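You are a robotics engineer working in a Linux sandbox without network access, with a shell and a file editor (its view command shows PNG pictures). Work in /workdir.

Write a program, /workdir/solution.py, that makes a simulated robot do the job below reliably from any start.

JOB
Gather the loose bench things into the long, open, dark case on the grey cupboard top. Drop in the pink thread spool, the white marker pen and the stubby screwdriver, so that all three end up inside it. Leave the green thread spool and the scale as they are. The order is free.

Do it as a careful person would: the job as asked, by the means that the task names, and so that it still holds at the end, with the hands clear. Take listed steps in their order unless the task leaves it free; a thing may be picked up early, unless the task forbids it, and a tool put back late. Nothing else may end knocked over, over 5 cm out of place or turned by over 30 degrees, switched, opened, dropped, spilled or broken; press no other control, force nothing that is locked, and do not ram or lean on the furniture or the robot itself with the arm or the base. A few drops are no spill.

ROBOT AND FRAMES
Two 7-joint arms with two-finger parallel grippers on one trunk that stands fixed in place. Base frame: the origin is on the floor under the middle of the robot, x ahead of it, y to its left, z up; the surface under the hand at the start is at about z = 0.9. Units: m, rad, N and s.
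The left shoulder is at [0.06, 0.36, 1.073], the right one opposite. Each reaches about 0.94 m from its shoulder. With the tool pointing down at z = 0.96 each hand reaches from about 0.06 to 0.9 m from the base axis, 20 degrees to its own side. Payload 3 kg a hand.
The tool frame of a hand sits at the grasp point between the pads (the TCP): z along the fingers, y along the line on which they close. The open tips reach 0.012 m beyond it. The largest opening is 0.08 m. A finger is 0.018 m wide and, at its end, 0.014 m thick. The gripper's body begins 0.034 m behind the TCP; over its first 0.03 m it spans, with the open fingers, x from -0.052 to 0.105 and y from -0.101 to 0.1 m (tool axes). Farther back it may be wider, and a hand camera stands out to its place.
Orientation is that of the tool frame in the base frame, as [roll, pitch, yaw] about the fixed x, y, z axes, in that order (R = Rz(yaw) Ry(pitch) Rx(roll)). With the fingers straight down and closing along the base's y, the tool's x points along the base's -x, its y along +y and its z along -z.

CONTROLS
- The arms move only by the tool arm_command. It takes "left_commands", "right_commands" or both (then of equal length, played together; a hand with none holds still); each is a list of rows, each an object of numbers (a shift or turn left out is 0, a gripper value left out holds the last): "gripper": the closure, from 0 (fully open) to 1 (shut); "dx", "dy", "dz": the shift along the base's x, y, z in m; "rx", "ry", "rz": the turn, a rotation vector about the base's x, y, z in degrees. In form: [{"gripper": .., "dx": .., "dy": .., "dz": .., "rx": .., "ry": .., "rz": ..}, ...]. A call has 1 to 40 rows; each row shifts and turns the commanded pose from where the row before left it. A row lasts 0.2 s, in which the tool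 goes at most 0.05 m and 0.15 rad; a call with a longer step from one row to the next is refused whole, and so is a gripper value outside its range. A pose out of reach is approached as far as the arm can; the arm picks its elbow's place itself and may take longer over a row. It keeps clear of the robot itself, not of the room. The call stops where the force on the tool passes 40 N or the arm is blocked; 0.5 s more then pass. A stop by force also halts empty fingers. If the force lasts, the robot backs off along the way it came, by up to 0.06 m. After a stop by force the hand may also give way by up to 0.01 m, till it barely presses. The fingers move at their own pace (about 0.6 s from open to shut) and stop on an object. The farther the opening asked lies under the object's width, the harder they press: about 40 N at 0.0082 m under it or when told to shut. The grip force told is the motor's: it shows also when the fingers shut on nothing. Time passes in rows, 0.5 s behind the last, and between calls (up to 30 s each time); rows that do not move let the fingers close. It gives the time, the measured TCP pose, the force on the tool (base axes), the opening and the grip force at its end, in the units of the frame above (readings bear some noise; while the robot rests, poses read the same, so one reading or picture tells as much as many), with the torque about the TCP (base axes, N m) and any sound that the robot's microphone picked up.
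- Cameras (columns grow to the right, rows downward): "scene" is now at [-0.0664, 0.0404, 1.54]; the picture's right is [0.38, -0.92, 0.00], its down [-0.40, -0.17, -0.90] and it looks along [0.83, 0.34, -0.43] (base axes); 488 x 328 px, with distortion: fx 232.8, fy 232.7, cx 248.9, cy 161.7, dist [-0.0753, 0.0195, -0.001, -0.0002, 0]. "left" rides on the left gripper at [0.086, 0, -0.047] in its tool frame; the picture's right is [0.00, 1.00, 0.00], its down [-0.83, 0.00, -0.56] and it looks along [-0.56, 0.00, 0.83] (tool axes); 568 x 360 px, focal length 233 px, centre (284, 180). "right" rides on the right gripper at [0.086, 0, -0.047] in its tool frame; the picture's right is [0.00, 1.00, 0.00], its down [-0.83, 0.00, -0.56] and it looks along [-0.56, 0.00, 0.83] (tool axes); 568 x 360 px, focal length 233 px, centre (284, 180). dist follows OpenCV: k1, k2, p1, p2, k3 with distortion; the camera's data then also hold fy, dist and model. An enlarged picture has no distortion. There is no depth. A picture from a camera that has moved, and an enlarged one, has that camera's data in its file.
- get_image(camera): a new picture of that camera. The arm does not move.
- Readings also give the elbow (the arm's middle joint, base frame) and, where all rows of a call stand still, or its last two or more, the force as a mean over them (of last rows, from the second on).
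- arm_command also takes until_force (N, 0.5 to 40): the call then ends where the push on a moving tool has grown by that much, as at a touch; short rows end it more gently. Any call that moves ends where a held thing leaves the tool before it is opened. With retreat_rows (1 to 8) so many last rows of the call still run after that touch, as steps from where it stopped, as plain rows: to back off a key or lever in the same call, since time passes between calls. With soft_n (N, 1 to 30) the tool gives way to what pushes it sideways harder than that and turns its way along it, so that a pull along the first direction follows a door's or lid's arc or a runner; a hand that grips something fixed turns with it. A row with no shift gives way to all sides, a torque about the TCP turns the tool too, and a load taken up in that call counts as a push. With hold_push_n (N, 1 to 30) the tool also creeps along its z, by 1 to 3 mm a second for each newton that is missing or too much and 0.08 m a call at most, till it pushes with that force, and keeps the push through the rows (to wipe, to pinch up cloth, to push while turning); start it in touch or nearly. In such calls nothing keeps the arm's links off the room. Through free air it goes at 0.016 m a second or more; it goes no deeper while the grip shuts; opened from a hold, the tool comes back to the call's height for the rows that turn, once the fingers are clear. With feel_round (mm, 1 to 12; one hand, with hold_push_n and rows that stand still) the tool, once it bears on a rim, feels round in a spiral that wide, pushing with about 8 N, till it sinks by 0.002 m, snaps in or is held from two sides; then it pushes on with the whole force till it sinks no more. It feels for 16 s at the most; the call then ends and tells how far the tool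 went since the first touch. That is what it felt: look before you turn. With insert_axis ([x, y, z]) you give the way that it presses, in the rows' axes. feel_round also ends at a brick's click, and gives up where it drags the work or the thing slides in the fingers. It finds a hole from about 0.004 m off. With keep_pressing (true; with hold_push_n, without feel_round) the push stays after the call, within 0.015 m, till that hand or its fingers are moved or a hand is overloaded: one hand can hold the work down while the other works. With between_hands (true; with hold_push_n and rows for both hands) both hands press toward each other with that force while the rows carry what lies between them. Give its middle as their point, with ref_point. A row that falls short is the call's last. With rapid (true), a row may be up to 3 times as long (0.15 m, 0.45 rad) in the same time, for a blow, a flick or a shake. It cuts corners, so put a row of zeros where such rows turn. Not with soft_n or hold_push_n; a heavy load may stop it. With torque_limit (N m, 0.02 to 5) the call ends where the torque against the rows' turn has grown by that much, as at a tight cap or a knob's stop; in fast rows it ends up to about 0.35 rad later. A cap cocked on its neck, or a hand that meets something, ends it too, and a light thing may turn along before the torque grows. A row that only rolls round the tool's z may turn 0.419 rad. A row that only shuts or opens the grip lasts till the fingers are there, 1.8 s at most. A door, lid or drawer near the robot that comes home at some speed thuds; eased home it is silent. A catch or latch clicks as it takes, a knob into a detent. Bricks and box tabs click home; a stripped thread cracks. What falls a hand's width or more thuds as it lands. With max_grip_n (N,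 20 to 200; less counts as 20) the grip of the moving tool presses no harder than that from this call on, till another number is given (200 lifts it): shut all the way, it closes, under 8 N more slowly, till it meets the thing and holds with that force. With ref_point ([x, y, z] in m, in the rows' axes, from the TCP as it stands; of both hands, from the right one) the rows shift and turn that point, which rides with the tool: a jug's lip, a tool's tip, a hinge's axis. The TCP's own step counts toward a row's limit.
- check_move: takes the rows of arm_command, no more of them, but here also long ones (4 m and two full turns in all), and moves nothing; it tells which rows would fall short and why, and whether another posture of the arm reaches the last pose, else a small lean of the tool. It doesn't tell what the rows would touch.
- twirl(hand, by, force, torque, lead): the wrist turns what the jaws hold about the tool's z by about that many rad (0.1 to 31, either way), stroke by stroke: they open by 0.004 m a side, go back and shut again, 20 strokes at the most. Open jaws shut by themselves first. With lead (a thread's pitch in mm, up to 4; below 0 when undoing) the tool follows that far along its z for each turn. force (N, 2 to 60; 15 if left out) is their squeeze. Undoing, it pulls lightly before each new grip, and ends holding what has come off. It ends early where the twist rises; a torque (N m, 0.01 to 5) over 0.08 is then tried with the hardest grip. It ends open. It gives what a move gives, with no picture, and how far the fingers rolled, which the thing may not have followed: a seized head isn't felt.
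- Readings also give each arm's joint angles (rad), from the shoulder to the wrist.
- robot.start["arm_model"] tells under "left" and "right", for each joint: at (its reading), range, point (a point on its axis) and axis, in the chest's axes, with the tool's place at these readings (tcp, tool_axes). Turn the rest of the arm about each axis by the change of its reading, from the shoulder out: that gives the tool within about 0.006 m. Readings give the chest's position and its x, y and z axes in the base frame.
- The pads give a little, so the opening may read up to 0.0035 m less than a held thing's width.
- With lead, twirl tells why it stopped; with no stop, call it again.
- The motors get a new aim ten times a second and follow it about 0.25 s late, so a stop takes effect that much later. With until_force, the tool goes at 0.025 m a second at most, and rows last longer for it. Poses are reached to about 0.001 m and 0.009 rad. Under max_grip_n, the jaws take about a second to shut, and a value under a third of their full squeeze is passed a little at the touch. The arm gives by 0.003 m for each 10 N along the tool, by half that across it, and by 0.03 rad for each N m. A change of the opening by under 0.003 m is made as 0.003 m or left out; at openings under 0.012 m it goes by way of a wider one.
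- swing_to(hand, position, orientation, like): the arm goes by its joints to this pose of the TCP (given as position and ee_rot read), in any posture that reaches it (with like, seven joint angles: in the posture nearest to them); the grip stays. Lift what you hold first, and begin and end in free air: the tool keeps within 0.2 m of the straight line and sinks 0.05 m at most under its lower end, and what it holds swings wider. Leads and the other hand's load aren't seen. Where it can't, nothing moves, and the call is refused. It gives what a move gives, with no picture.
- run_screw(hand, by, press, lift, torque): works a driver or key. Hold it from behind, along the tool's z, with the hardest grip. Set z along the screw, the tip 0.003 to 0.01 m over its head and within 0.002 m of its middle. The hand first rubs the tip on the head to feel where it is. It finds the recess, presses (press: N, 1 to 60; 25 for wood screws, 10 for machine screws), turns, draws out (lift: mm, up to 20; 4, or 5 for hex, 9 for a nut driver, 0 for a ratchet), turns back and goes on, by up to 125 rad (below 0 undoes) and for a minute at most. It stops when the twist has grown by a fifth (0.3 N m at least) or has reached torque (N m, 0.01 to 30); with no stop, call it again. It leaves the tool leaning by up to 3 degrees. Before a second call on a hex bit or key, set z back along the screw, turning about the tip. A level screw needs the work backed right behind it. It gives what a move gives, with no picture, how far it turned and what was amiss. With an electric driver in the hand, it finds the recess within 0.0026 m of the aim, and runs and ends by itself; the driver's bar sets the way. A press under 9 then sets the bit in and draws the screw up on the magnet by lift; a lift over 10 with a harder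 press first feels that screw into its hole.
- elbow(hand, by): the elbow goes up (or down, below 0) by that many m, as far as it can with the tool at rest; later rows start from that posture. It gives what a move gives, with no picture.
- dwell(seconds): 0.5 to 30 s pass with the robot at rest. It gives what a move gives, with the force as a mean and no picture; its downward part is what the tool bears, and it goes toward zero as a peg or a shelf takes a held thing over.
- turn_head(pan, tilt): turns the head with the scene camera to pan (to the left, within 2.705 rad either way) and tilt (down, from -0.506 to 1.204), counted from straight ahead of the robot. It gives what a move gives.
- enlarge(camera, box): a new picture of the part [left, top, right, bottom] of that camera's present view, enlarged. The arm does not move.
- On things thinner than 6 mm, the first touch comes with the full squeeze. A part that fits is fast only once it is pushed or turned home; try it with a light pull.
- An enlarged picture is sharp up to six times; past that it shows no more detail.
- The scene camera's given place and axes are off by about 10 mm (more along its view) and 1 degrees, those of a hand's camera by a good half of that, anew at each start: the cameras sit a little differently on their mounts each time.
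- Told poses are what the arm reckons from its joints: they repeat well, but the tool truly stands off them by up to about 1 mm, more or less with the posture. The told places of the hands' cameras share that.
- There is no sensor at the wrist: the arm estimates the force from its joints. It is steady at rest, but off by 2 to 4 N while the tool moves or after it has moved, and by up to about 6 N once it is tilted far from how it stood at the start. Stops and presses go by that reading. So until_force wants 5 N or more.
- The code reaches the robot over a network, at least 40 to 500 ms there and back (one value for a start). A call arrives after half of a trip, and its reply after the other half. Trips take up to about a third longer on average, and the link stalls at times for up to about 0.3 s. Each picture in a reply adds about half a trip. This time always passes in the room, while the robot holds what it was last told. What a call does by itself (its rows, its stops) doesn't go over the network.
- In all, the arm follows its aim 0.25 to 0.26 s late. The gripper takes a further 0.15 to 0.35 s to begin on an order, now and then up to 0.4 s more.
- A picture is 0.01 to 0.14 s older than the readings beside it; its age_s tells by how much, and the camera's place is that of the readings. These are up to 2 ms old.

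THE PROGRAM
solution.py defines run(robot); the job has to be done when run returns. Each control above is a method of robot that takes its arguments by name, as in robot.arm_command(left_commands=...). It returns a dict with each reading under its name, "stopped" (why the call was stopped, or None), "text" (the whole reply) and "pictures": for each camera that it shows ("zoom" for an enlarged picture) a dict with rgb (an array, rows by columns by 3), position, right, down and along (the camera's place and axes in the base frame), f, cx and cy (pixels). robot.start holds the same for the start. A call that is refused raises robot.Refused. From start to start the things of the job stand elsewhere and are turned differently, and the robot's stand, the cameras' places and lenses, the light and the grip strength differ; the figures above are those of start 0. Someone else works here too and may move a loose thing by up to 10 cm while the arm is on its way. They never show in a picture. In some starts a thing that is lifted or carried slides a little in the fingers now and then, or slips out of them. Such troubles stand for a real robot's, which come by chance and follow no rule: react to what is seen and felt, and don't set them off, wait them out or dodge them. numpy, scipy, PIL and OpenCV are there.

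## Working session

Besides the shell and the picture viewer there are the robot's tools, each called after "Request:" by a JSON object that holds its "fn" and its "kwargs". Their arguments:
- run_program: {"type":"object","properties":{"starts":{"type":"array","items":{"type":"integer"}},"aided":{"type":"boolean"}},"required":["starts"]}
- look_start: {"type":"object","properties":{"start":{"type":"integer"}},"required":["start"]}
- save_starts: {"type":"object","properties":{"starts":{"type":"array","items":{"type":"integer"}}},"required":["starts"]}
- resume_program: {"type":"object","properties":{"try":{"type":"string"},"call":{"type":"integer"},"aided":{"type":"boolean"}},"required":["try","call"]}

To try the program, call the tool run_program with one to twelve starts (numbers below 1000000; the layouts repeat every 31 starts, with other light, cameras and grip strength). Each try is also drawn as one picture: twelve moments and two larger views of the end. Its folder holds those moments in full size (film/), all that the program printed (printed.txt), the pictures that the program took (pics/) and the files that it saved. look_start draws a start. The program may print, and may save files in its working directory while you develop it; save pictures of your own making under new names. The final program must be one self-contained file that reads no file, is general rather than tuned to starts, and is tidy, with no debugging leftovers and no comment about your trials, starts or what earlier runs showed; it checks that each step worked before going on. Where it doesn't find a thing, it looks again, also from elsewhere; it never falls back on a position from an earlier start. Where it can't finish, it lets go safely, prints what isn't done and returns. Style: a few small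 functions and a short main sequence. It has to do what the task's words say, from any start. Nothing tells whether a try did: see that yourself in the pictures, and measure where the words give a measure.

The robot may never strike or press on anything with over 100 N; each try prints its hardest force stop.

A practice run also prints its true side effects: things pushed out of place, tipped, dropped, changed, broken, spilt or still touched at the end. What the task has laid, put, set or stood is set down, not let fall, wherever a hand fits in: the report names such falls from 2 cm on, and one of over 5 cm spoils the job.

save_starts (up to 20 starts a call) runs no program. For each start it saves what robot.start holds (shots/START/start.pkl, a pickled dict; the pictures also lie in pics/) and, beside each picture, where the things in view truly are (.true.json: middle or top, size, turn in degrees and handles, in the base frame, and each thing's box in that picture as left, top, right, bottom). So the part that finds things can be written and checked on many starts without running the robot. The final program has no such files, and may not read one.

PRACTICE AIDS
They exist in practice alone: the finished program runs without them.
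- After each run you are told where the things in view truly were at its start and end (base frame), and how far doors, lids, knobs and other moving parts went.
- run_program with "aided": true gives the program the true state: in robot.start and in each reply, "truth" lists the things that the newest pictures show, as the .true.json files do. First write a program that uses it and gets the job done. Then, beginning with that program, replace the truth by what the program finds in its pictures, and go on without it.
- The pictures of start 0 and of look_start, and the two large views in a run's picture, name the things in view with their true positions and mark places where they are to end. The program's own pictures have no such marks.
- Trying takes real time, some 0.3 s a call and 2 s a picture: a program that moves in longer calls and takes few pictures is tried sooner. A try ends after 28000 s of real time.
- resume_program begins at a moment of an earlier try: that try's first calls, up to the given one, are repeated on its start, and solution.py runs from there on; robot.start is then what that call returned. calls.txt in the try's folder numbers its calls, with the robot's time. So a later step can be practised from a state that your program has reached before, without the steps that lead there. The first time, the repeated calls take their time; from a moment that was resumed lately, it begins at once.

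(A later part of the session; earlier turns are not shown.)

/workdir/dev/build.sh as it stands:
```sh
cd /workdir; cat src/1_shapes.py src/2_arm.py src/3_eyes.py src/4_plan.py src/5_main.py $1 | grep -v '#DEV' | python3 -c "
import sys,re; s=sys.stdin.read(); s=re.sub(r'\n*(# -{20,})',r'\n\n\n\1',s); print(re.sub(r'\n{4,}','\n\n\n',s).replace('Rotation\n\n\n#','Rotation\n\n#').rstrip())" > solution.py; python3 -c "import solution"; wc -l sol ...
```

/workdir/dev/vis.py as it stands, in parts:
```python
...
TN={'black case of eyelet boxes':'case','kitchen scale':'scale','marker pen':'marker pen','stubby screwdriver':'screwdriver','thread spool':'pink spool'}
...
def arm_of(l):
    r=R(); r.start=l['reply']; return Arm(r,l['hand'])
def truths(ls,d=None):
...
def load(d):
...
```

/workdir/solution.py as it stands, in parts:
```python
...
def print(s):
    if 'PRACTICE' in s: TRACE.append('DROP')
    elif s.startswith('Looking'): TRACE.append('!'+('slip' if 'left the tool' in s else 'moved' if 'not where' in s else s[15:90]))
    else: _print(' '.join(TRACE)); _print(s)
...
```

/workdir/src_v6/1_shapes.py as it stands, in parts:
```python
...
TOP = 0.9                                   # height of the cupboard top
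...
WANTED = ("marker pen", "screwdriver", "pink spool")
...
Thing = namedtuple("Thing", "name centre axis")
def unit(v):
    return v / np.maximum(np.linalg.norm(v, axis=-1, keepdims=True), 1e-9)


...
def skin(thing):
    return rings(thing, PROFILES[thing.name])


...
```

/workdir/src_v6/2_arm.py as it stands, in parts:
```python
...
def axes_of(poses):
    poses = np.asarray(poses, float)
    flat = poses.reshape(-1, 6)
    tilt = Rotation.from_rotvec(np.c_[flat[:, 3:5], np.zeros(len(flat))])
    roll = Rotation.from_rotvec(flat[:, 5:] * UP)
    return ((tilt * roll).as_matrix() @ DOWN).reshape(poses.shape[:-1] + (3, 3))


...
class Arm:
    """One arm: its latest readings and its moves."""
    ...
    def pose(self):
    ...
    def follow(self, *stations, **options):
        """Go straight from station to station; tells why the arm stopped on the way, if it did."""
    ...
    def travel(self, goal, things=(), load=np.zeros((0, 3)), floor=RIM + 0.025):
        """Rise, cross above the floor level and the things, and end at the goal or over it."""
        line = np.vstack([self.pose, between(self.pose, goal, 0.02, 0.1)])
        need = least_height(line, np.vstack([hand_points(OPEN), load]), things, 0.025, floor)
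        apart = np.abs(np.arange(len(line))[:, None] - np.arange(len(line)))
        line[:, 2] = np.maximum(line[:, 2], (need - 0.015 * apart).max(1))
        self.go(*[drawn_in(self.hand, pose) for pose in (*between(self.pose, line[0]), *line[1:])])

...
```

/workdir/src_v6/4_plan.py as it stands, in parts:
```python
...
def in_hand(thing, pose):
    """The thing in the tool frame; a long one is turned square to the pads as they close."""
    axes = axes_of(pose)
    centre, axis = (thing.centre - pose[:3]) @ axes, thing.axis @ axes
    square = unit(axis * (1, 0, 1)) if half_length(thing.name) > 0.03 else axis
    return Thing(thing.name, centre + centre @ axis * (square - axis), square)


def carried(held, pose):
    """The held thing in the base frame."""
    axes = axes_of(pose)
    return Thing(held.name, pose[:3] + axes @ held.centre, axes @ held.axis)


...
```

```bash
cd /workdir; cat src/4_plan.py src/5_main.py
```

```text
# ---------------------------------------------------------------- choosing grasps and releases

Grasp = namedtuple("Grasp", "cost name hand pose opening")
Nudge = namedtuple("Nudge", "cost name hand pose shift")
Roll = namedtuple("Roll", "cost name hand pose shift")
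Release = namedtuple("Release", "cost pose")
Past = namedtuple("Past", "filled tried")   # where loads were let go, and the poses of earlier grasps and pushes
DETOUR = 8.0                                # cost of passing a thing to the other hand by way of the top
TIGHT = 12.0                                # where every grasp costs more, a push is considered
HOPELESS = 20.0                             # cost of a thing that no grasp reaches
INNER_TOP = ((0.58, -0.3), (0.9, 0.2))      # things are pushed no farther out than this, far from the edges


def tilt_grid(degrees, azimuths):
    """Tilt vectors that lean the fingers by these angles toward these azimuths."""
    return np.array([(0.0, 0.0)] + [lean(np.radians(d), a) for d in degrees for a in azimuths])


def with_rolls(tilts, count):
    rolls = np.linspace(-np.pi, np.pi, count, endpoint=False)
    return np.array([(0, 0, 0, *tilt, roll) for tilt in tilts for roll in rolls])


def along_walls(things):
    """Poses that get close to a wall of the case: they close along it, lean toward it, and may stand off a little."""
    case = next(thing for thing in things if thing.name == "case")
    sides = np.arctan2(case.axis[1], case.axis[0]) + np.pi / 2 * np.arange(4)
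    return np.array([(*turned([-off, 0, 0], side), *lean(np.radians(tilt), side), side + flip) for side, tilt, flip, off
                     in product(sides, (15, 26, 33, 39, 45), (0, np.pi), (0, 0.004, 0.008, 0.012))])


def grasp_turns(thing):
    """Poses whose fingers close across the thing's axis, and nearly level."""
    if standing(thing):
        poses = with_rolls(tilt_grid((8, 16, 24, 32, 40, 48), np.radians(np.arange(0, 360, 15))), 36)
        return poses[np.abs(axes_of(poses)[:, 2, 1]) < 0.3]
    leans = np.radians([(a, b) for a in (0, 6, -6, 12, -12, 20, -20, 28, -28, 36, -36)
                        for b in (0, 5, -5, 10, -10, 16, -16)])
    tilts = leans[:, :1] * np.cross(UP, thing.axis)[:2] + leans[:, 1:] * thing.axis[:2]
    axis = Rotation.from_rotvec(-np.c_[tilts, np.zeros(len(tilts))]).apply(thing.axis)
    rolls = np.arctan2(axis[:, 1], axis[:, 0])
    return np.array([(0, 0, 0, *tilt, roll + flip) for tilt, roll in zip(tilts, rolls) for flip in (0, np.pi)])


def in_room(points):
    return ((points[..., :2] > ROOM[0]) & (points[..., :2] < ROOM[1])).all((-1, -2))


def unlikeness(poses, pose):
    """About 1 for poses that are 3 cm or 25 degrees from the pose."""
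    shift, turn = poses[..., :3] - pose[:3], axes_of(poses) - axes_of(pose)
    return (shift ** 2).sum(-1) / 0.03 ** 2 + (turn ** 2).sum((-1, -2)) / 0.6 ** 2


def staleness(poses, tried):
    """A cost on poses like those that were tried before."""
    return sum(3 * np.exp(-unlikeness(poses, pose)) for pose in tried)


def grasp_styles(thing, others):
    """Sets of poses about the thing, each with its opening and its costs; the last set is for things by the case."""
    styles = [(grasp_turns(thing), round(2 * (radius(thing.name) + play), 4), short(play, 0.017, 0.008))
              for play in (0.017, 0.010, 0.006)]
    poses = along_walls(others)
    slant = np.abs(axes_of(poses)[..., 1] @ thing.axis)
    fitting = (slant < 0.5) | (half_length(thing.name) < 0.03)
    return styles + [(poses[fitting], OPEN, (3 + 2 * slant + np.hypot(*poses[:, :2].T) / 0.005)[fitting])]


def grasps(hand, thing, others, tried=()):
    """The ways in which this hand can come straight down on the thing, the best first."""
    places = HOLDS[thing.name] if standing(thing) or thing.name != "pink spool" else (0.0,)
    near = [t for t in others if plan_distance(t, thing.centre) < 0.2] or others
    found = []
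    for (turns, opening, style_cost), hold in product(grasp_styles(thing, others), places):
        axes, points, spot = axes_of(turns), hand_points(opening), thing.centre + hold * thing.axis
        back = np.maximum(TOP + 0.002 - spot[2] - (axes[:, 2] @ points.T).min(1), 0) / -axes[:, 2, 2]
        poses = np.c_[turns[:, :3] + spot - back[:, None] * axes[..., 2], turns[:, 3:]]
        cost = (strain(hand, poses[:, :3], axes, 0.06) + (np.hypot(*turns[:, 3:5].T) / 0.6) ** 2
                + (axes[:, 2, 1] / 0.18) ** 2 + short(-axes[:, 2] @ SIGHT, 0.8, 0.2) + short(-back, -0.005, 0.003)
                + style_cost + ((hold - places[0]) / 0.03) ** 2
                + short(SIDE[hand] * spot[1], -0.05, 0.1) + staleness(poses, tried))
        keep = np.isfinite(cost) & (back < 0.0105)
        spots = placed(points, poses[keep])
        gap = clearance(spots, near)
        cost = cost[keep] + short(gap, 0.017, 0.007)
        free = in_room(spots) & (gap > 0.002)
        found += [Grasp(c, thing.name, hand, pose, opening) for c, pose in zip(cost[free], poses[keep][free])]
    return sorted(found, key=lambda grasp: grasp.cost)


def in_hand(thing, pose):
    """The thing in the tool frame; a long one is turned square to the pads as they close."""
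    axes = axes_of(pose)
    centre, axis = (thing.centre - pose[:3]) @ axes, thing.axis @ axes
    square = unit(axis * (1, 0, 1)) if half_length(thing.name) > 0.03 else axis
    return Thing(thing.name, centre + centre @ axis * (square - axis), square)


def carried(held, pose):
    """The held thing in the base frame."""
    axes = axes_of(pose)
    return Thing(held.name, pose[:3] + axes @ held.centre, axes @ held.axis)


def girth(held):
    """How far apart the held thing keeps the fingers."""
    return 2 * (radius(held.name) * np.hypot(*held.axis[::2]) + half_length(held.name) * abs(held.axis[1]))


def release_opening(held):
    return round(girth(held) + 0.02, 3)


def release_height(poses, held, case):
    """The lowest TCP height at which the hand clears the case and its contents, and whether it is within the room."""
    spots = placed(hand_points(release_opening(held)), poses)
    distance = plan_distance(case, spots)
    need = np.where(np.abs(distance + WALL / 2) < 0.016, RIM + 0.009, np.where(distance < 0, TOP + 0.045, TOP + 0.055))
    return poses[:, 2] + (need - spots[..., 2]).max(-1), in_room(spots)


def extents(held, axes, case):
    """For each turn of the tool, how far the held thing reaches from its middle along the case's axes, both ways."""
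    axis = (axes @ held.axis @ box_frame(case))[..., None]
    places, radii = np.array(PROFILES[held.name]).T
    bulge = np.sqrt(1 - np.minimum(axis ** 2, 1)) * radii
    return (axis * places - bulge).min(-1), (axis * places + bulge).max(-1)


def drop_spots(hand, held, axes, case, filled):
    """For each turn of the tool, the best TCP over the case, away from the filled places, and its cost."""
    inner = np.array(BOXES["case"][:2]) / 2 - WALL
    low, high = extents(held, axes, case)
    spots = np.array(list(product(np.linspace(-0.12, 0.12, 21), np.linspace(-0.03, 0.03, 11))))
    margin = np.minimum(inner - spots - high[:, None, :2], inner + spots + low[:, None, :2]).min(-1)
    centres = case.centre * (1, 1, 0) + spots @ box_frame(case)[:, :2].T + (RIM + 0.02) * UP
    crowding = sum(np.exp(-(np.linalg.norm((centres - other)[:, :2], axis=1) / 0.06) ** 2) for other in filled)
    turn, spot = np.nonzero(margin > 0.012)
    tcp = centres[spot] - (axes @ held.centre)[turn]
    cost = np.full(margin.shape, np.inf)
    cost[turn, spot] = strain(hand, tcp, axes[turn], 0.05) + short(margin[turn, spot], 0.025, 0.012)
    cost += crowding + (spots[:, 0] / 0.3) ** 2
    return centres[cost.argmin(1)] - axes @ held.centre, cost.min(1)


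def best_release(hand, held, case, filled):
    """The best pose from which the held thing falls into the case, or None."""
    azimuths = bearing(hand, case.centre) + np.radians([0, 14, -14, 30, -30, 55, -55])
    poses = with_rolls(tilt_grid((10, 20, 28, 35, 42, 49, 56), azimuths), 48)
    poses[:, :3], cost = drop_spots(hand, held, axes_of(poses), case, filled)
    poses, cost = poses[np.isfinite(cost)], cost[np.isfinite(cost)]
    if not len(poses):
        return None
    axes = axes_of(poses)
    poses[:, 2], allowed = release_height(poses, held, case)
    bottom = poses[:, 2] + (axes @ held.centre + extents(held, axes, case)[0])[:, 2]
    poses[:, 2] += np.maximum(TOP + 0.045 - bottom, 0)
    height = poses[:, 2] + axes[:, 2] @ (held.centre + HOLDS[held.name][0] * held.axis) - RIM
    steep = (axes[:, 2] @ held.axis / 0.5) ** 2 * (half_length(held.name) > 0.03)     # a long thing is to land flat
    cost += 2 + height / 0.03 + (np.hypot(*poses[:, 3:5].T) / 0.8) ** 2 + steep
    cost[~allowed | np.isinf(strain(hand, poses[:, :3], axes, 0.0))] = np.inf
    return Release(cost.min(), unwound(hand, poses[cost.argmin()])) if np.isfinite(cost.min()) else None


def varied(options, thing, count):
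    """The best grasps that differ in how the thing would lie in the hand."""
    chosen, seen = [], []
    for grasp in options[:600]:
        held = in_hand(thing, grasp.pose)
        if all(abs(held.axis @ old.axis) < 0.97 or np.linalg.norm(held.centre - old.centre) > 0.015 for old in seen):
            chosen.append(grasp)
            seen.append(held)
        if len(chosen) == count:
            break
    return chosen


def best_grasp(hand, thing, scene, past):
    """The grasp that does best together with its release; without one in reach it costs a detour."""
    best = None
    for grasp in varied(grasps(hand, thing, others_than(thing.name, scene), past.tried), thing, 5):
        if best and grasp.cost + 1.5 > best.cost:
            break
        release = best_release(hand, in_hand(thing, grasp.pose), scene["case"], past.filled)
        cost = grasp.cost + (release.cost if release else DETOUR)
        if not best or cost < best.cost:
            best = grasp._replace(cost=cost, pose=unwound(hand, grasp.pose))
    return best


def free_spot(hand, held, taken_at, others):
    """A pose that sets the held thing down as it was taken, where both hands reach it well."""
    spots = [(x, y, turn) for x in np.linspace(0.6, 0.76, 7) for y in np.linspace(-0.12, 0.16, 11)
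             for turn in np.radians([0, 30, -30, 60, -60, 90, -90])]
    poses = np.array([(x, y, taken_at[2], *turned(taken_at[3:5], turn), taken_at[5] + turn) for x, y, turn in spots])
    room = clearance(placed(skin(held), poses), others)
    gap = clearance(placed(hand_points(OPEN), poses), others)
    cost = (strain(hand, poses[:, :3], axes_of(poses), 0.06) + short(room, 0.08, 0.03) + short(gap, 0.025, 0.008)
            + np.hypot(poses[:, 0] - 0.67, poses[:, 1] + 0.04 * SIDE[hand]) / 0.1 + 0.2 * np.abs(np.array(spots)[:, 2]))
    cost[np.minimum(room, gap) < 0.008] = np.inf
    return unwound(hand, poses[cost.argmin()]) if np.isfinite(cost.min()) else taken_at


def pushes(thing):
    """Ways to push the thing: the point touched, the direction, and the thing's turn for each metre."""
    if standing(thing):
        return [(thing.centre - radius(thing.name) * way, way, 0.0)
                for way in (turned([1, 0, 0], a) for a in np.radians(np.arange(0, 360, 30)))]
    places, radii = zip(*PROFILES[thing.name])
    axis, rests_at, found = unit(thing.axis * (1, 1, 0)), HOLDS[thing.name][0], []
    for sign in (1, -1):
        found.append((thing.centre - sign * places[-1] * axis, sign * axis, 0.0))
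        way = sign * np.cross(UP, axis)
        for place in np.linspace(-0.7, 0.7, 5) * places[-1]:
            lever = place - rests_at
            found.append((thing.centre + place * axis - np.interp(place, places, radii) * way, way,
                          sign * lever / (lever ** 2 + 0.03 ** 2)))
    return found


def pushed(thing, point, shift, turn):
    """The thing after the point touched has been shifted, and the thing turned about it."""
    return Thing(thing.name, point + shift + turned(thing.centre - point, turn), turned(thing.axis, turn))


def awkwardness(thing, others):
    """The cost of the easiest grasp; less, too, the farther the thing is from the rest and the nearer the robot."""
    easiest = min([HOPELESS] + [grasp.cost for hand in SIDE for grasp in grasps(hand, thing, others)[:1]])
    return easiest + 20 * thing.centre[0] - 40 * sum(min(plan_distance(t, thing.centre), 0.12) for t in others)


def best_stroke(hand, thing, others, point, shift, tried):
    """The best pose from which the shut fingers come down behind the point and push it by shift."""
    way, points = unit(shift), hand_points(0.0)
    poses = np.vstack([with_rolls(tilt_grid((10, 20, 32, 44), np.radians(np.arange(0, 360, 30))), 24),
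                       along_walls(others)])
    axes, aside = axes_of(poses), np.hypot(*poses[:, :2].T)
    poses[:, :2] += (point - 0.024 * way - 0.008 * axes[..., 2])[:, :2]
    poses[:, 2] = TOP + 0.003 - (axes[:, 2] @ points.T).min(1)
    shift = shift + 0.012 * way
    cost = np.maximum(*[strain(hand, poses[:, :3] + share * shift, axes, 0.06) for share in (0, 1)]) + aside / 0.004
    keep = np.isfinite(cost) & (poses[:, 2] < TOP + 0.019)
    spots = placed(points, poses[keep])
    gap = np.min([clearance(spots + share * shift, others) for share in np.linspace(0, 1, 5)], axis=0)
    cost = (cost + (np.hypot(*poses[:, 3:5].T) / 0.6) ** 2 + staleness(poses, tried))[keep] + short(gap, 0.017, 0.006)
    cost[(np.minimum(gap, clearance(spots, [thing])) < 0.004) | ~in_room(spots) | ~in_room(spots + shift)] = np.inf
    if np.isfinite(cost).any():
        return Nudge(cost.min(), thing.name, hand, unwound(hand, poses[keep][cost.argmin()]), np.r_[shift, 0, 0, 0])
    return None


def best_nudge(hands, thing, others, tried):
    """The best push that gets a hemmed-in thing to where a hand can take it."""
    outcomes, best, present = [], None, awkwardness(thing, others)
    for (point, way, turn), reach in product(pushes(thing), (0.025, 0.05, 0.075, 0.11, 0.15)):
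        course = [pushed(thing, point, step * way, step * turn) for step in np.linspace(0, reach, 5)]
        gaps = [clearance(rings(t, PROFILES[t.name] + ((0.0, 0.0),)), others) for t in course]
        outside = [np.abs(np.clip(t.centre[:2], *INNER_TOP) - t.centre[:2]).sum() for t in course]
        if min(gaps[1:]) > min(gaps[0] - 0.002, 0.012) and outside[-1] < outside[0] + 0.01 and abs(reach * turn) < 1:
            effort = 20 * reach + short(-reach, -0.075, 0.03)
            outcomes.append((TIGHT + awkwardness(course[-1], others) - present + effort, point, reach * way))
    for cost, point, shift in sorted(outcomes, key=lambda outcome: outcome[0]):
        if cost > TIGHT or (best and cost > best.cost):
            break
        for stroke in filter(None, (best_stroke(hand, thing, others, point, shift, tried) for hand in hands)):
            if not best or stroke.cost + cost < best.cost:
                best = stroke._replace(cost=stroke.cost + cost)
                best_nudge.out=pushed(thing,point,shift,[t for p,w,t in pushes(thing) if np.allclose(p,point) and np.allclose(w,unit(shift))][0]*np.linalg.norm(shift)) #DEV
    return best


def best_roll(hand, thing, scene, tried):
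    """The best way to roll a lying thing off the case's wall, with the shut fingertips bearing on it from above."""
    case, others, points = scene["case"], others_than(thing.name, scene), hand_points(0.0)
    spot, poses = thing.centre + HOLDS[thing.name][0] * thing.axis, along_walls(others)
    axes, tilt, aside = axes_of(poses), np.hypot(*poses[:, 3:5].T), np.hypot(*poses[:, :2].T)
    away = -unit(axes[..., 2] * (1, 1, 0))
    poses[:, :3] += spot - (radius(thing.name) + 0.016) * axes[..., 2] - 0.005 * away
    spots, course = placed(points, poses), 0.04 * away - 0.02 * tilt[:, None] * UP
    gap = np.min([clearance(spots + share * course[:, None] - 0.004 * UP, others) for share in (0, 0.5, 1)], axis=0)
    cost = (strain(hand, poses[:, :3], axes, 0.06) + (tilt / 0.35) ** 2 + aside / 0.004 + short(gap, 0.012, 0.006)
            + staleness(poses, tried))
    useful = plan_distance(case, spot + course) > plan_distance(case, spot) + 0.028
    tips_lowest = (axes[:, 2] @ points.T).min(1) > -0.016
    cost[~(useful & tips_lowest & in_room(spots) & (gap > 0.003))] = np.inf
    if standing(thing) or plan_distance(case, spot) > 0.08 or np.isinf(cost.min()):
        return None
    best = cost.argmin()
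    return Roll(HOPELESS + cost[best], thing.name, hand, unwound(hand, poses[best]), np.r_[0.04 * away[best], 0, 0, 0])


def best_move(hands, names, scene, past):
    """The best grasp or push of one of these things by one of these hands, or None."""
    moves = [grasp for name in names for hand in hands if (grasp := best_grasp(hand, scene[name], scene, past))]
    if all(grasp.cost > TIGHT for grasp in moves):
        moves += filter(None, (best_nudge(hands, scene[name], others_than(name, scene), past.tried) for name in names))
        moves += filter(None, (best_roll(hand, scene[name], scene, past.tried) for name in names for hand in hands))
    return min(moves, key=lambda move: move.cost + 0.7 * WANTED.index(move.name), default=None)

# ---------------------------------------------------------------- the job

ROUNDS = 24                                 # attempts for all three things together
LOOKOUTS = ((0.62, 0.2), (0.62, -0.25), (0.92, 0.25), (0.92, -0.25))


def holds(arm, held):
    """Whether the fingers stand as far apart as the thing is thick."""
    return 0.9 * radius(held.name) < arm.width < girth(held) + 0.008


def calibrate(arm):
    """Find how the camera sits on its mount, with the open fingers held up before the wall."""
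    for tilt in (0.55, 0.8, 0.35):
        if not arm.mount:
            arm.go(home(arm.hand, tilt))
            arm.mount = mount_error(arm.picture())
    arm.go(home(arm.hand))


def look_down(arms, place):
    """A view from straight above the place, or from as near that as the arm gets."""
    arm = arms["left" if place[1] > -0.05 else "right"]
    with suppress(Blocked):
        arm.travel(overlook(arm.hand, np.array(place)))
    view = look(arm)
    arm.withdraw()
    return view


def survey(arms, packed, thorough):
    """Find the things on the top and note in packed those in the case; what is missing is looked for from elsewhere."""
    for arm in arms.values():
        arm.withdraw()
        if not arm.mount:
            calibrate(arm)
    views, lookouts = [look(arm) for arm in arms.values()], list(LOOKOUTS)
    while not (case := search(views, "case", WORKTOP, 0.55)):
        if not lookouts:
            return {}
        views.append(look_down(arms, lookouts.pop(0)))
    views.append(look_down(arms, case.centre))
    packed |= contents(views[-1], case)
    scene = find_things(views, packed)
    lookouts = sorted(tuple(case.centre + side * box_frame(case)[:, 1])[:2] for side in (0.07, -0.07)) + lookouts
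    while lookouts and (thorough or set(NAMES) - set(scene) - packed):
        views.append(look_down(arms, lookouts.pop(0)))
        scene = find_things(views, packed)
    packed -= set(scene)
    return scene


def approach(arm, scene, past, move):
    """Hover over the thing and plan anew from close by, until that changes little."""
    arm.travel(raised(move.pose, 0.1))
    for _ in range(3):
        former, seen = move, refresh(look(arm), scene, move.name)
        if not seen and isinstance(move, Roll):         # from here, a thing may not show against the dark wall
            break
        if not (move := seen and best_move([arm.hand], [move.name], scene, past)):
            raise Blocked(f"from close by, the {former.name} is gone or out of reach")
        arm.travel(raised(move.pose, 0.1))
        if unlikeness(move.pose, former.pose) < 3:
            break
    return move


def pick_up(arm, thing, scene, grasp):
    """Come down on the thing and grip it, checking on the way that it stays where it was."""
    arm.grip(grasp.opening)
    arm.go(raised(grasp.pose, 0.05))
    if not in_place(look(arm), thing, scene):
        raise Blocked(f"the {thing.name} is not where it was")
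    if arm.follow(grasp.pose, until_force=9):
        raise Blocked(f"the fingers met something on the way to the {thing.name}")
    if thing.name == "marker pen" and not in_place(look(arm), thing, scene):    # the grip cannot tell where it is held
        raise Blocked(f"the {thing.name} is not where it was")
    arm.grip(0.0)
    if not holds(arm, in_hand(thing, arm.pose)):
        arm.grip(grasp.opening)
        raise Blocked(f"the fingers missed the {thing.name}")


def carry(arm, held, scene, past):
    """Bring the held thing to just above the pose in which it is to be let go, and tell that pose."""
    release = best_release(arm.hand, held, scene["case"], past.filled)
    if not release:
        raise Blocked(f"the {arm.hand} arm cannot bring the {held.name} to the case")
    arm.travel(raised(release.pose, 0.05), others_than(held.name, scene), skin(held), TOP + 0.05)
    return release.pose


def drop_in(arm, held, scene, past):
    """Carry the held thing over the case, make sure that the case is still there, and let go low in it."""
    pose = carry(arm, held, scene, past)
    if not in_place(look(arm, skin(held)), scene["case"], {}):
        arm.travel(overlook(arm.hand, scene["case"].centre), load=skin(held))
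        if not (case := search([look(arm, skin(held))], "case", WORKTOP, 0.55, [scene["case"]])):
            raise Blocked("the case is not where it was")
        scene["case"] = case
        pose = carry(arm, held, scene, past)
    arm.go(raised(pose, 0.025))
    if arm.follow(pose, until_force=9) and arm.pose[2] > pose[2] + 0.008:
        raise Blocked(f"the {held.name} met something over the case")
    arm.grip(release_opening(held))
    past.filled.append(carried(held, arm.pose).centre)


def set_down(arm, held, scene, taken_at):
    """Put the held thing down on a free spot, or else where it was taken."""
    others = others_than(held.name, scene)
    for spot in (free_spot(arm.hand, held, taken_at, others), taken_at):
        with suppress(Blocked):
            arm.travel(raised(spot, 0.03), others, skin(held), TOP + 0.025)
            arm.follow(spot, until_force=7)
            break
    arm.grip(release_opening(held))


def fetch(arm, scene, past, grasp):
    """Bring a thing into the case, or else back onto the top."""
    pick_up(arm, scene[grasp.name], scene, grasp)
    held = in_hand(scene[grasp.name], arm.pose)
    try:
        drop_in(arm, held, scene, past)
    finally:
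        if holds(arm, held):
            set_down(arm, held, scene, grasp.pose)


def push(arm, nudge):
    """Push a hemmed-in thing into the open with the shut fingers."""
    arm.grip(0.0)
    arm.go(raised(nudge.pose, 0.04))
    if arm.follow(nudge.pose, until_force=9) or arm.follow(nudge.pose + nudge.shift, until_force=9):
        raise Blocked(f"the fingers met something firm by the {nudge.name}")


def roll_off(arm, move):
    """Roll a thing off the case's wall under a light touch of the shut fingers."""
    arm.grip(0.0)
    arm.go(raised(move.pose, 0.04))
    if arm.follow(move.pose, until_force=9) and arm.pose[2] > move.pose[2] + 0.012:
        raise Blocked(f"the fingers met something above the {move.name}")
    stations = [arm.pose + share * move.shift for share in np.linspace(-0.2, 1, 17).clip(0)]
    arm.follow(*stations, hold_push_n=5, insert_axis=[0, 0, -1])


def advance(arms, scene, past):
    """Take the next step with one of the things that still lie outside; False if there is none to take."""
    move = "case" in scene and best_move(SIDE, [name for name in WANTED if name in scene], scene, past)
    if not move:
        return False
    arm = arms[move.hand]
    try:
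        move = approach(arm, scene, past, move)
        if isinstance(move, Nudge):
            push(arm, move)
        elif isinstance(move, Roll):
            roll_off(arm, move)
        else:
            fetch(arm, scene, past, move)
    finally:
        past.tried.append(move.pose)
    return True


def run(robot):
    """Survey and fetch in turn, until nothing that is wanted lies outside the case."""
    arms = {hand: Arm(robot, hand) for hand in SIDE}
    past, packed, misses = Past([], []), set(), 0
    for attempt in range(ROUNDS + 1):
        try:
            scene = survey(arms, packed, thorough=misses > 1)
            if attempt == ROUNDS or not advance(arms, scene, past):
                break
            misses = 0
        except (Blocked, robot.Refused) as why:
            misses += 1
            print(f"Looking again: {why}.")
    missing = [name for name in WANTED if name not in packed]
    print(f"Not done: not seen in the case: {', '.join(missing)}." if missing else "All three things are in the case.")
```

```bash
cd /workdir; cat dev/tracer.py dev/dropper.py dev/logger.py; ls runs | tail -30; ls runs/029_start45 | head
```

```text
_bm=best_move; TRACE=[]; _print=print
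def print(s):
    if 'PRACTICE' in s: TRACE.append('DROP')
    elif s.startswith('Looking'): TRACE.append('!'+('slip' if 'left the tool' in s else 'moved' if 'not where' in s else s[15:90]))
    else: _print(' '.join(TRACE)); _print(s)
_approach=approach
def approach(arm,scene,past,move):
    m=_approach(arm,scene,past,move)
    TRACE.append('%s%s:%s%.0f/d%.0f'%(type(m).__name__[0],m.name[:3],m.hand[0],m.cost,1000*plan_distance(scene['case'],scene[m.name].centre))); return m
_drop_in=drop_in; DONE=set()
def drop_in(arm,held,scene,past):
    release=held.name not in DONE and best_release(arm.hand,held,scene['case'],past.filled)
    if not release: return _drop_in(arm,held,scene,past)
    DONE.add(held.name); d=np.random.default_rng(int(abs(arm.pose[:3].sum())*1e6)).uniform(0.02,0.045)
    p=next(p for p in between(arm.pose,raised(release.pose,0.02),0.004,0.05) if plan_distance(scene['case'],carried(held,p).centre)<d)
    arm.travel(p,others_than(held.name,scene),skin(held),TOP+0.05); arm.grip(release_opening(held)); raise Blocked('PRACTICE DROP')
import pickle,sys
LOG=[]
def _picture(self):
    r=self.robot.get_image(camera=self.hand); f=sys._getframe(1); load=None
    if f.f_code.co_name=='look': load=f.f_locals['load'] or None; f=f.f_back
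    LOG.append(dict(hand=self.hand,pic=r['pictures'][self.hand],truth=r.get('truth',[]),load=load,by=f.f_code.co_name.replace('look_down','survey'),scene=dict((n,tuple(t)) for n,t in f.f_locals.get('scene',{}).items()),reply={k:v for k,v in self.reply.items() if k not in('pictures','truth','text')}))
    return r['pictures'][self.hand]
Arm.picture=_picture
_run=run
def run(robot):
    try: _run(robot)
    finally: pickle.dump(LOG,open('log.pkl','wb'))
018_start5
019_start10
020_start5
021_start10
022_start10
023_start121
024_start5
025_start31
025_start32
025_start33
025_start34
025_start35
025_start36
025_start37
025_start38
026_start5
027_start5
028_start10
029_start37
029_start40
029_start41
029_start42
029_start43
029_start44
029_start45
029_start49
029_start51
029_start53
029_start55
029_start60
calls.txt
film
film.png
log.pkl
pics
printed.txt
solution.py
```

```bash
cd /workdir; sed -n 355,385p runs/029_start45/calls.txt | cut -c1-400; cat runs/029_start45/printed.txt | tail -5; ls runs/029_start45/pics | tail -30 | head -5; cat dev/story.py; cat dev/lastpeek.py
```

```text
355 1481.0 s swing_to
356 1498.0 s arm_command
357 1498.2 s get_image
358 1499.6 s arm_command
359 1504.3 s swing_to
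360 1520.5 s arm_command
361 1520.7 s get_image
362 1523.2 s arm_command
363 1524.5 s arm_command
364 1525.6 s arm_command
365 1525.9 s get_image
366 1528.8 s arm_command
367 1529.0 s get_image
368 1530.8 s arm_command
369 1534.6 s arm_command
370 1534.8 s get_image
371 1541.0 s arm_command
372 1541.2 s get_image
373 1548.2 s arm_command
374 1550.1 s arm_command
375 1551.4 s arm_command
376 1553.6 s arm_command
377 1556.3 s swing_to
378 1558.3 s arm_command
379 1558.5 s get_image
380 1559.0 s get_image
381 1567.9 s arm_command
382 1568.1 s get_image
383 1569.5 s arm_command
384 1574.1 s swing_to
385 1586.5 s arm_command
Gmar:l4/d295 DROP Gscr:l4/d139 !moved Gscr:l4/d222 DROP Gscr:l4/d109 Gpin:r4/d103 DROP Nmar:l9/d24 Nmar:r4/d18 Nmar:r6/d19 Nmar:r5/d14 Gmar:r7/d29 !the right arm cannot bring the marker pen to the case. Gmar:l5/d224 !slip Gmar:l6/d182
Not done: not seen in the case: pink spool.
504_left.json
504_left.png
508_right.json
508_right.png
512_left.json
from vis import *
import sys
for d in sys.argv[1:]:
    d=sorted(glob.glob('/workdir/runs/*'+d))[-1]; L,M=load(d); print(d,[None if m is None else (np.r_[m[0]*1000,np.degrees(m[1])]) for m in M.values()]); last={}; top=find_top([view(l,M) for l in L[:2]])
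    for i,l in enumerate(L):
        a=arm_of(l); T=truths([l],d); S={n:Thing(*t) for n,t in l.get('scene',{}).items()}; S['top']=top; s=''
        for n in T:
            if n in last and displacement(T[n],last[n])>0.003 and not(n in WANTED and (l['by']=='drop_in' or L[i-2]['by']=='drop_in' or L[i-1]['by']=='drop_in' or 'case' in last and plan_distance(last['case'],T[n].centre)<0)): s+=f' MOVED {n} {(T[n].centre-last[n].centre)*1000}'
            last[n]=T[n]
        if l['by'] in('approach','pick_up','push_free'):
            n=min([n for n in WANTED if n in S],key=lambda n:np.linalg.norm((S[n].centre-a.pose[:3])[:2]))
            if l['by']=='pick_up': ok=in_place(view(l,M),S[n],S); s+=f' z%.0f {n} {ok} %.2f %.2f %.3f'%((a.pose[2]-TOP)*1000,*INFO['in_place'])+(f' err {err(S[n],T[n])}' if n in T else '')
            else: ok=refresh(view(l,M),dict(S),n); s+=f' {n} {ok} {rivals(INFO[n])} tilt %.0f'%np.degrees(np.hypot(*a.pose[3:5]))
        if l['by']=='drop_in': ok=in_place(view(l,M),S['case'],{}); s+=f' {ok} %.2f %.2f %.3f'%INFO['in_place']+' tilt %.0f'%np.degrees(np.hypot(*a.pose[3:5]))+(f' err {err(S["case"],T["case"])}' if 'case' in T else '')
        if s: print('  ',i,l['hand'][0],l['by'],s)
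import sys,glob,json,cv2,numpy as np
ims=[]
for a in sys.argv[1:]:
  for d in sorted(glob.glob('/workdir/runs/'+a)):
    best=None
    for j in sorted(glob.glob(d+'/pics/*_left.json')+glob.glob(d+'/pics/*_right.json')):
        c=json.load(open(j))
        if 1.19<c['position'][2]<1.27 and c['along'][2]<-0.95: best=j
    im=cv2.imread(best.replace('.json','.png')).astype('f4')/255
    im=(255*np.clip(im*1.3,0,1)**0.6).astype('u1')[20:320,104:464].copy(); cv2.putText(im,d.split('_')[-1],(4,16),0,.55,(0,0,255),2); ims.append(im)
n=min(4,len(ims))
while len(ims)%n: ims.append(ims[0]*0)
im=np.vstack([np.hstack(ims[i:i+n]) for i in range(0,len(ims),n)])
cv2.imwrite('/workdir/dev/a.png',cv2.resize(im,None,fx=1.6,fy=1.6) if len(ims)<3 else im)
```

```bash
cd /workdir/dev; cat vis.py | head -40; python3 - <<'E'
from vis import *
import solution as S
np.set_printoptions(precision=4,suppress=True,linewidth=200)
d='/workdir/runs/029_start45'
L,M=load(d)
for i in range(90,95):
    l=L[i]; a=arm_of(l); T=truths([l],d)
    print(i,l['hand'],l['by'],a.pose,a.width,l['reply'].get('stopped'),l['reply']['time'], l['reply'][l['hand']+'_wrist_force'])
    for n in ('case','marker pen'):
        if n in T: print('    T',n,T[n].centre,T[n].axis)
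        if n in l['scene']: print('    S',n,l['scene'][n][1],l['scene'][n][2])
E
```

```text
import sys,time,glob,os; os.environ['OMP_NUM_THREADS']='1'; os.environ['OPENBLAS_NUM_THREADS']='1'; sys.path.insert(0,'/workdir/dev')
from common import *
cv2.setNumThreads(1)
for f in ['1_shapes.py','2_arm.py','3_eyes.py','4_plan.py']: exec(compile(open('/workdir/src/'+f).read(),'/workdir/src/'+f,'exec'))
np.set_printoptions(precision=1,suppress=True,linewidth=200)
TN={'black case of eyelet boxes':'case','kitchen scale':'scale','marker pen':'marker pen','stubby screwdriver':'screwdriver','thread spool':'pink spool'}
class R: pass
def arm_of(l):
    r=R(); r.start=l['reply']; return Arm(r,l['hand'])
def truths(ls,d=None):
    S={}
    if d: S.update(fixed_of(d))
    for t in sum([l['truth'] for l in ls],[]):
        if t['name'] not in TN: continue
        n=TN[t['name']]; a=np.radians(t['yaw'])
        if n=='pink spool' and t['yaw']==0 and t['centre'][0]>0.8 and t['tilt']<1: n='green spool'
        S[n]=Thing(n,np.array(t['centre']),UP if 'spool' in n and t['tilt']<45 else np.array([np.cos(a),np.sin(a),0]))
    return S
def scene_of_start(s): return truths([dict(truth=[dict(t,tilt=t.get('tilt',0)) for t in truth(s)])])
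def load(d):
    L=pickle.load(open(d+'/log.pkl','rb')); M={}
    for h in SIDE:
        if any(l['by']=='calibrate' for l in L): ms=[mount_error(l['pic']) for l in L if l['hand']==h and l['by']=='calibrate']
        else:
            ps=[l['pic'] for l in L if l['hand']==h and arm_of(l).width>0.078 and arm_of(l).pose[2]<1.3]+[l['pic'] for l in L[:2] if l['hand']==h]
            ps.append(dict(json.load(open(f'{d}/pics/000_{h}.json')),rgb=cv2.imread(f'{d}/pics/000_{h}.png')[...,::-1])); ps[-1].update({k:ps[0][k] for k in ('f','cx','cy')})
            ms=[mount_error(p) for p in ps]
        ms=[m for m in ms if m]
        if ms:
            F=np.array([np.r_[m[0],0.1*m[1]] for m in ms]); D=np.linalg.norm(F[:,None]-F,axis=2)
            M[h]=ms[np.argmin(np.minimum(D,0.002).sum(1)+np.abs(F[:,3]))]
        else: M[h]=None
    return [l for l in L if l['by']!='calibrate'],M
def view(l,M):
    a=arm_of(l); a.mount=M[l['hand']]; a.picture=lambda:l['pic']; ld=l['load']
    return look(a,*([] if ld is None else ld if isinstance(ld,tuple) else [ld]))
def rivals(r):
    if not r: return []
    return [round(float(r[0][0]),2)]+[round(float(s),2) for s,t in r if np.linalg.norm(t.centre-r[0][1].centre)>0.07][:1]
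def err(t,u):
90 right pick_up [ 0.8163 -0.1519  0.9135 -0.0024 -0.0065  1.5146] 0.0524 None 1528.8 [0.2, 1.2, -1.1]
    T case [0.9   0.059 0.943] [0.0872 0.9962 0.    ]
    S case [0.9012 0.0596 0.943 ] [0.0834 0.9965 0.    ]
    T marker pen [ 0.824 -0.116  0.909] [-0.0872 -0.9962  0.    ]
    S marker pen [ 0.8188 -0.1178  0.909 ] [0.0538 0.9986 0.    ]
91 right drop_in [ 0.88   -0.0327  1.0713 -0.0432 -0.7263  1.5746] 0.0163 None 1534.6 [1.4, -0.1, -1.7]
    T case [0.968 0.075 0.943] [-0.2419  0.9703  0.    ]
    S case [0.9012 0.0596 0.943 ] [0.0834 0.9965 0.    ]
    T marker pen [ 0.906 -0.006  1.042] [-0.4695 -0.8829  0.    ]
    S marker pen [ 0.8188 -0.1178  0.909 ] [0.0538 0.9986 0.    ]
92 right drop_in [ 0.8264  0.0212  1.1456  0.2281 -0.4461  3.6023] 0.0163 None 1541.0 [0.9, -0.3, -1.1]
    T case [0.968 0.075 0.943] [-0.2419  0.9703  0.    ]
    S case [0.9012 0.0596 0.943 ] [0.0834 0.9965 0.    ]
    T marker pen [0.82  0.019 1.099] [0.8988 0.4384 0.    ]
    S marker pen [ 0.8188 -0.1178  0.909 ] [0.0538 0.9986 0.    ]
93 left survey [ 0.4801  0.3399  1.3599 -0.061  -0.1926 -0.2988] 0.0802 None 1481.0 [2.3, 0.1, 0.6]
    T case [0.968 0.075 0.943] [-0.2419  0.9703  0.    ]
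    T marker pen [0.682 0.085 0.91 ] [-0.0698 -0.9976  0.    ]
94 right survey [ 0.4798 -0.34    1.3602  0.0587 -0.1954  0.2994] 0.0802 None 1558.3 [-0.2, 0.1, 0.2]
    T case [0.968 0.075 0.943] [-0.2419  0.9703  0.    ]
    T marker pen [0.682 0.085 0.91 ] [-0.0698 -0.9976  0.    ]
```

```bash
cd /workdir/dev; cat exp3.py | head -40; cat > /workdir/dev/exp4.py <<'E'
def run(robot):
    np.set_printoptions(precision=3,suppress=True,linewidth=200)
    arm=Arm(robot,'right')
    scene={'case':Thing('case',np.array([0.9012,0.0596,0.943]),unit(np.array([0.0834,0.9965,0])))}
    pen=Thing('marker pen',np.array([0.8188,-0.1178,0.909]),unit(np.array([0.0538,0.9986,0])))
    held=in_hand(pen,arm.pose)
    goal=np.array([0.88,-0.0327,1.0713,-0.0432,-0.7263,1.5746])
    st=[]
    go=arm.go
    arm.go=lambda *s: st.extend(s)
    arm.travel(goal,[scene['case']],skin(held),TOP+0.05)
    for p in st:
        arm.follow(p)
        r=robot.get_image(camera='right')
        T={t['name']:t for t in r.get('truth',[])}
        print(arm.pose, arm.width, [(n[:6],T[n]['centre'],T[n]['yaw'],T[n].get('tilt')) for n in T if 'pen' in n or 'case' in n], carried(held,arm.pose).centre)
E
cd /workdir; sh dev/build.sh dev/exp4.py
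```

```text
def run(robot):
    arm=Arm(robot,'left'); case=true_of(robot,'case'); name='marker pen' if abs(case.centre[0]-0.832)<0.01 else 'screwdriver'; tell(robot,name,case,'before')
    for k in range(4):
        t=true_of(robot,name); m=best_roll('left',t,{'case':case},[])
        if not m: break
        arm.grip(0.0); arm.travel(raised(m.pose,0.1)); arm.go(raised(m.pose,0.04)); print(arm.follow(m.pose,until_force=9),'tilt',np.degrees(np.hypot(*m.pose[3:5])),m.pose[5])
        p=arm.pose; sh=m.shift*(1,1,0,0,0,0)
        print(arm.follow(*(arm.pose+s*sh for s in np.linspace(-0.2,1,17).clip(0)),hold_push_n=5,insert_axis=[0,0,-1]),arm.reply['left_wrist_force'],np.round((arm.pose-p)[:3]*1000))
        arm.go(raised(arm.pose,0.1)); tell(robot,name,case,'after')
1163 solution.py
```

Request:
{"fn": "resume_program", "kwargs": {"try": "029_start45", "call": 368, "aided": true}}

```text
start 45: the program ran to its end; ended at 1550 s after 30 calls; force stops 0; side effects: marker is still touched; picture: runs/030_start45/film.png
truly, at the start (base frame, m): thread spool middle [0.878, -0.195, 0.921], turned 120.0 degrees; black case of eyelet boxes middle [0.9, 0.059, 0.943], turned 85.0 degrees; marker pen middle [0.536, -0.094, 0.909], turned -128.0 degrees; stubby screwdriver middle [0.717, 0.2, 0.916], turned 93.0 degrees; kitchen scale tare button middle [0.584, -0.335, 0.919], slid to -0.0 (shut 0.0, open 0.002); kitchen scale middle [0.67, -0.28, 0.909], turned -90.0 degrees
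truly, at the end (base frame, m): thread spool middle [0.744, -0.774, 0.114], turned 30.0 degrees; black case of eyelet boxes middle [0.913, 0.06, 0.943], turned 89.0 degrees; marker pen middle [0.894, 0.002, 1.057], turned -100.0 degrees; stubby screwdriver middle [0.907, 0.099, 0.92], turned -98.0 degrees; thread spool middle [0.94, -0.2, 0.921], turned 0.0 degrees; kitchen scale middle [0.67, -0.28, 0.909], turned -90.0 degrees
truly, parts that move: kitchen scale tare button slides from 0 (shut) to 2 (open) mm: -0 at the start, -0 to -0 on the way, -0 at the end; packing cupboard door turns from 0 (shut) to 108 (open) degrees: 0 at the start, 0 to 0 on the way, 0 at the end
[ 0.817 -0.152  0.941 -0.002 -0.005  1.515] 0.0182 [('black ', [0.9, 0.059, 0.943], 85.0, 0), ('marker', [0.82, -0.116, 0.924], -94.0, 123)] [ 0.819 -0.118  0.937]
[ 0.817 -0.152  0.97  -0.002 -0.005  1.515] 0.0167 [('black ', [0.9, 0.059, 0.943], 85.0, 0), ('marker', [0.82, -0.116, 0.951], -94.0, 123)] [ 0.819 -0.118  0.965]
[ 0.816 -0.151  0.996 -0.002 -0.005  1.515] 0.0167 [('black ', [0.9, 0.059, 0.943], 85.0, 0), ('marker', [0.819, -0.116, 0.978], -94.0, 123)] [ 0.818 -0.118  0.991]
[ 0.815 -0.152  1.025 -0.002 -0.005  1.515] 0.0167 [('black ', [0.9, 0.059, 0.943], 85.0, 0), ('marker', [0.818, -0.117, 1.007], -94.0, 123)] [ 0.817 -0.118  1.02 ]
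[ 0.822 -0.141  1.025 -0.005 -0.066  1.524] 0.0167 [('black ', [0.9, 0.059, 0.943], 85.0, 0), ('marker', [0.827, -0.106, 1.006], -94.0, 118)] [ 0.825 -0.107  1.02 ]
[ 0.828 -0.13   1.025 -0.007 -0.139  1.524] 0.0163 [('black ', [0.904, 0.059, 0.943], 86.0, 0), ('marker', [0.834, -0.094, 1.006], -95.0, 114)] [ 0.831 -0.096  1.021]
[ 0.834 -0.119  1.025 -0.018 -0.2    1.532] 0.0163 [('black ', [0.908, 0.059, 0.943], 88.0, 0), ('marker', [0.84, -0.084, 1.006], -95.0, 110)] [ 0.837 -0.086  1.02 ]
[ 0.839 -0.107  1.024 -0.013 -0.27   1.542] 0.0163 [('black ', [0.912, 0.06, 0.943], 89.0, 0), ('marker', [0.846, -0.073, 1.006], -95.0, 107)] [ 0.842 -0.073  1.02 ]
[ 0.845 -0.098  1.035 -0.028 -0.336  1.536] 0.0163 [('black ', [0.913, 0.06, 0.943], 89.0, 0), ('marker', [0.854, -0.063, 1.017], -97.0, 103)] [ 0.849 -0.064  1.03 ]
[ 0.852 -0.087  1.041 -0.02  -0.392  1.55 ] 0.0163 [('black ', [0.913, 0.06, 0.943], 89.0, 0), ('marker', [0.86, -0.051, 1.023], -97.0, 99)] [ 0.855 -0.053  1.036]
[ 0.857 -0.075  1.047 -0.029 -0.467  1.551] 0.0163 [('black ', [0.913, 0.06, 0.943], 89.0, 0), ('marker', [0.867, -0.04, 1.029], -98.0, 95)] [ 0.86  -0.041  1.042]
[ 0.863 -0.066  1.049 -0.032 -0.533  1.56 ] 0.0163 [('black ', [0.913, 0.06, 0.943], 89.0, 0), ('marker', [0.874, -0.031, 1.031], -98.0, 91)] [ 0.866 -0.032  1.044]
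[ 0.869 -0.055  1.052 -0.038 -0.593  1.561] 0.0163 [('black ', [0.913, 0.06, 0.943], 89.0, 0), ('marker', [0.881, -0.019, 1.035], -99.0, 88)] [ 0.873 -0.021  1.047]
[ 0.874 -0.043  1.056 -0.035 -0.658  1.578] 0.0163 [('black ', [0.913, 0.06, 0.943], 89.0, 0), ('marker', [0.887, -0.008, 1.04], -99.0, 84)] [ 0.877 -0.009  1.051]
[ 0.88  -0.033  1.072 -0.041 -0.726  1.57 ] 0.0163 [('black ', [0.913, 0.06, 0.943], 89.0, 0), ('marker', [0.894, 0.002, 1.057], -100.0, 80)] [0.884 0.001 1.068]
```

```bash
cd /workdir/dev; cat > t_sag.py <<'E'
from vis import *
rows=[]
for d in sorted(glob.glob('/workdir/runs/*')):
    if not os.path.exists(d+'/log.pkl'): continue
    try: L=pickle.load(open(d+'/log.pkl','rb'))
    except Exception as e: continue
    if not isinstance(L,list) or not L or 'by' not in L[0]: continue
    for i,l in enumerate(L):
        if l['by']=='drop_in' and L[i-1]['by']=='pick_up' and l.get('load') is not None and l['truth']:
            a=arm_of(l); ld=l['load']; ld=ld[0] if isinstance(ld,tuple) else ld
            n={24:None,84:'screwdriver'}.get(len(ld))
            if n is None: n='marker pen' if np.linalg.norm(ld[:12].mean(0)-ld[12:].mean(0))>0.1 else 'pink spool'
            T=truths([l])
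            if n not in T: continue
            A=axes_of(a.pose); e0,e1=ld[:12].mean(0),ld[-12:].mean(0); c=(e0+e1)/2
            tc=(T[n].centre-a.pose[:3])@A
            t=[t for t in l['truth'] if TN.get(t['name'])==n][0]
            rows.append((n,d[-11:],np.linalg.norm(c)*1000,(tc-c)*1000,np.linalg.norm(tc-c)*1000,a.width))
for n in WANTED:
    R_=[r for r in rows if r[0]==n]; print(n,len(R_),np.percentile([r[4] for r in R_],[50,75,90]))
    for r in sorted(R_,key=lambda r:-r[4])[:12]: print('   ',r[1],'off %.0f'%r[2],r[3],'%.4f'%r[5])
print('pens off centre')
for r in rows:
    if r[0]=='marker pen' and r[2]>10: print('   ',r[1],'off %.0f'%r[2],r[3])
E
python3 t_sag.py
```

```text
marker pen 88 [2.1 2.7 4.1]
    029_start45 off 35 [ 6.   0.3 33.8] 0.0163
    /024_start5 off 39 [-3.5  1.4  9.3] 0.0158
    010_start57 off 5 [-7.3 -1.  -0.1] 0.0159
    011_start60 off 54 [-6.8 -0.3  3. ] 0.0194
    011_start67 off 5 [ 6.   2.  -0.6] 0.0158
    010_start60 off 52 [-4.9  0.6  3.1] 0.0192
    029_start44 off 5 [ 4.7  1.  -0.1] 0.0157
    013_start89 off 5 [-3.2  1.9  2.4] 0.0155
    012_start71 off 5 [-3.8 -1.6 -0.2] 0.0160
    011_start68 off 5 [-3.6 -1.1 -1.5] 0.0161
    008_start44 off 5 [1.3 2.3 2.9] 0.0157
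    011_start51 off 6 [-1.2 -1.5 -3.4] 0.0156
screwdriver 84 [4.6 5.3 6.8]
    029_start60 off 26 [-42.6  -0.2  -5.2] 0.0342
    029_start40 off 27 [ 34.5   2.1 -17.4] 0.0335
    010_start57 off 26 [-8.1  5.8 -8.1] 0.0368
    029_start53 off 26 [ 1.3 -9.3 -6.4] 0.0410
    025_start33 off 26 [1.2 0.5 9.4] 0.0351
    011_start68 off 26 [-8.  -0.   1.1] 0.0351
    025_start32 off 23 [-2.7  5.3  3.5] 0.0310
    /012_start7 off 25 [-2.1  4.6 -4.7] 0.0353
    013_start80 off 26 [-4.6 -0.4 -5.1] 0.0350
    013_start83 off 26 [-6.3  0.1 -2.3] 0.0350
    013_start89 off 26 [-4.8 -0.2 -4.6] 0.0347
    013_start88 off 26 [ 0.2  2.7 -5.2] 0.0359
pink spool 84 [1.3 2.3 4.3]
    010_start59 off 3 [-11.1  -0.6   5.4] 0.0157
    /007_start4 off 4 [7.3 0.1 4.7] 0.0160
    008_start36 off 4 [6.9 0.9 5. ] 0.0161
    029_start44 off 3 [5.  1.2 6.1] 0.0162
    010_start60 off 13 [-0.1 -1.   7.7] 0.0268
    010_start57 off 3 [-6.4 -0.3 -0.4] 0.0161
    013_start89 off 3 [-0.5 -0.3  6.1] 0.0161
    011_start64 off 3 [ 1.6 -0.   5.3] 0.0160
    010_start51 off 1 [-0.9  1.1  4.1] 0.0152
    010_start52 off 3 [-3.8  1.  -1.3] 0.0160
    /012_start7 off 21 [-3.1 -2.2  1.5] 0.0258
    012_start38 off 21 [-2.7 -1.8  1.7] 0.0258
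pens off centre
    007_start17 off 17 [-0.6  0.8  0.5]
    008_start36 off 20 [-0.   1.2  1.4]
    010_start51 off 35 [-1.3 -1.1 -0. ]
    010_start54 off 19 [0.5 1.1 0.4]
    010_start59 off 20 [-1.8 -1.  -0.2]
    010_start60 off 52 [-4.9  0.6  3.1]
    011_start60 off 54 [-6.8 -0.3  3. ]
    011_start66 off 19 [-1.8  0.8  0. ]
    012_start38 off 51 [-2.5 -0.3  0.8]
    012_start70 off 20 [-3.5  0.4  0.9]
    012_start78 off 37 [0.4 0.2 0.6]
    013_start79 off 18 [-2.  -0.4 -0.1]
    013_start87 off 20 [-2.9 -1.5 -0.4]
    /024_start5 off 39 [-3.5  1.4  9.3]
    025_start31 off 21 [-1.3  1.2 -0. ]
    025_start33 off 56 [ 2.1 -1.3 -0.7]
    025_start34 off 20 [ 0.4 -1.   0.8]
    025_start35 off 51 [-1.7  0.5  0.2]
    025_start36 off 36 [-3.1  0.8 -0.8]
    025_start38 off 20 [-1.   1.  -0.1]
    029_start37 off 20 [-0.6  1.1  1.3]
    029_start40 off 57 [0.9 0.7 1.3]
    029_start41 off 19 [-2.6 -0.4 -0.2]
    029_start42 off 35 [-0.2 -2.3 -0.5]
    029_start43 off 19 [-0.   0.7  0.4]
    029_start45 off 35 [ 6.   0.3 33.8]
    029_start51 off 36 [-1.8  0.  -1.5]
    029_start60 off 36 [-0.2  0.  -0.2]
```

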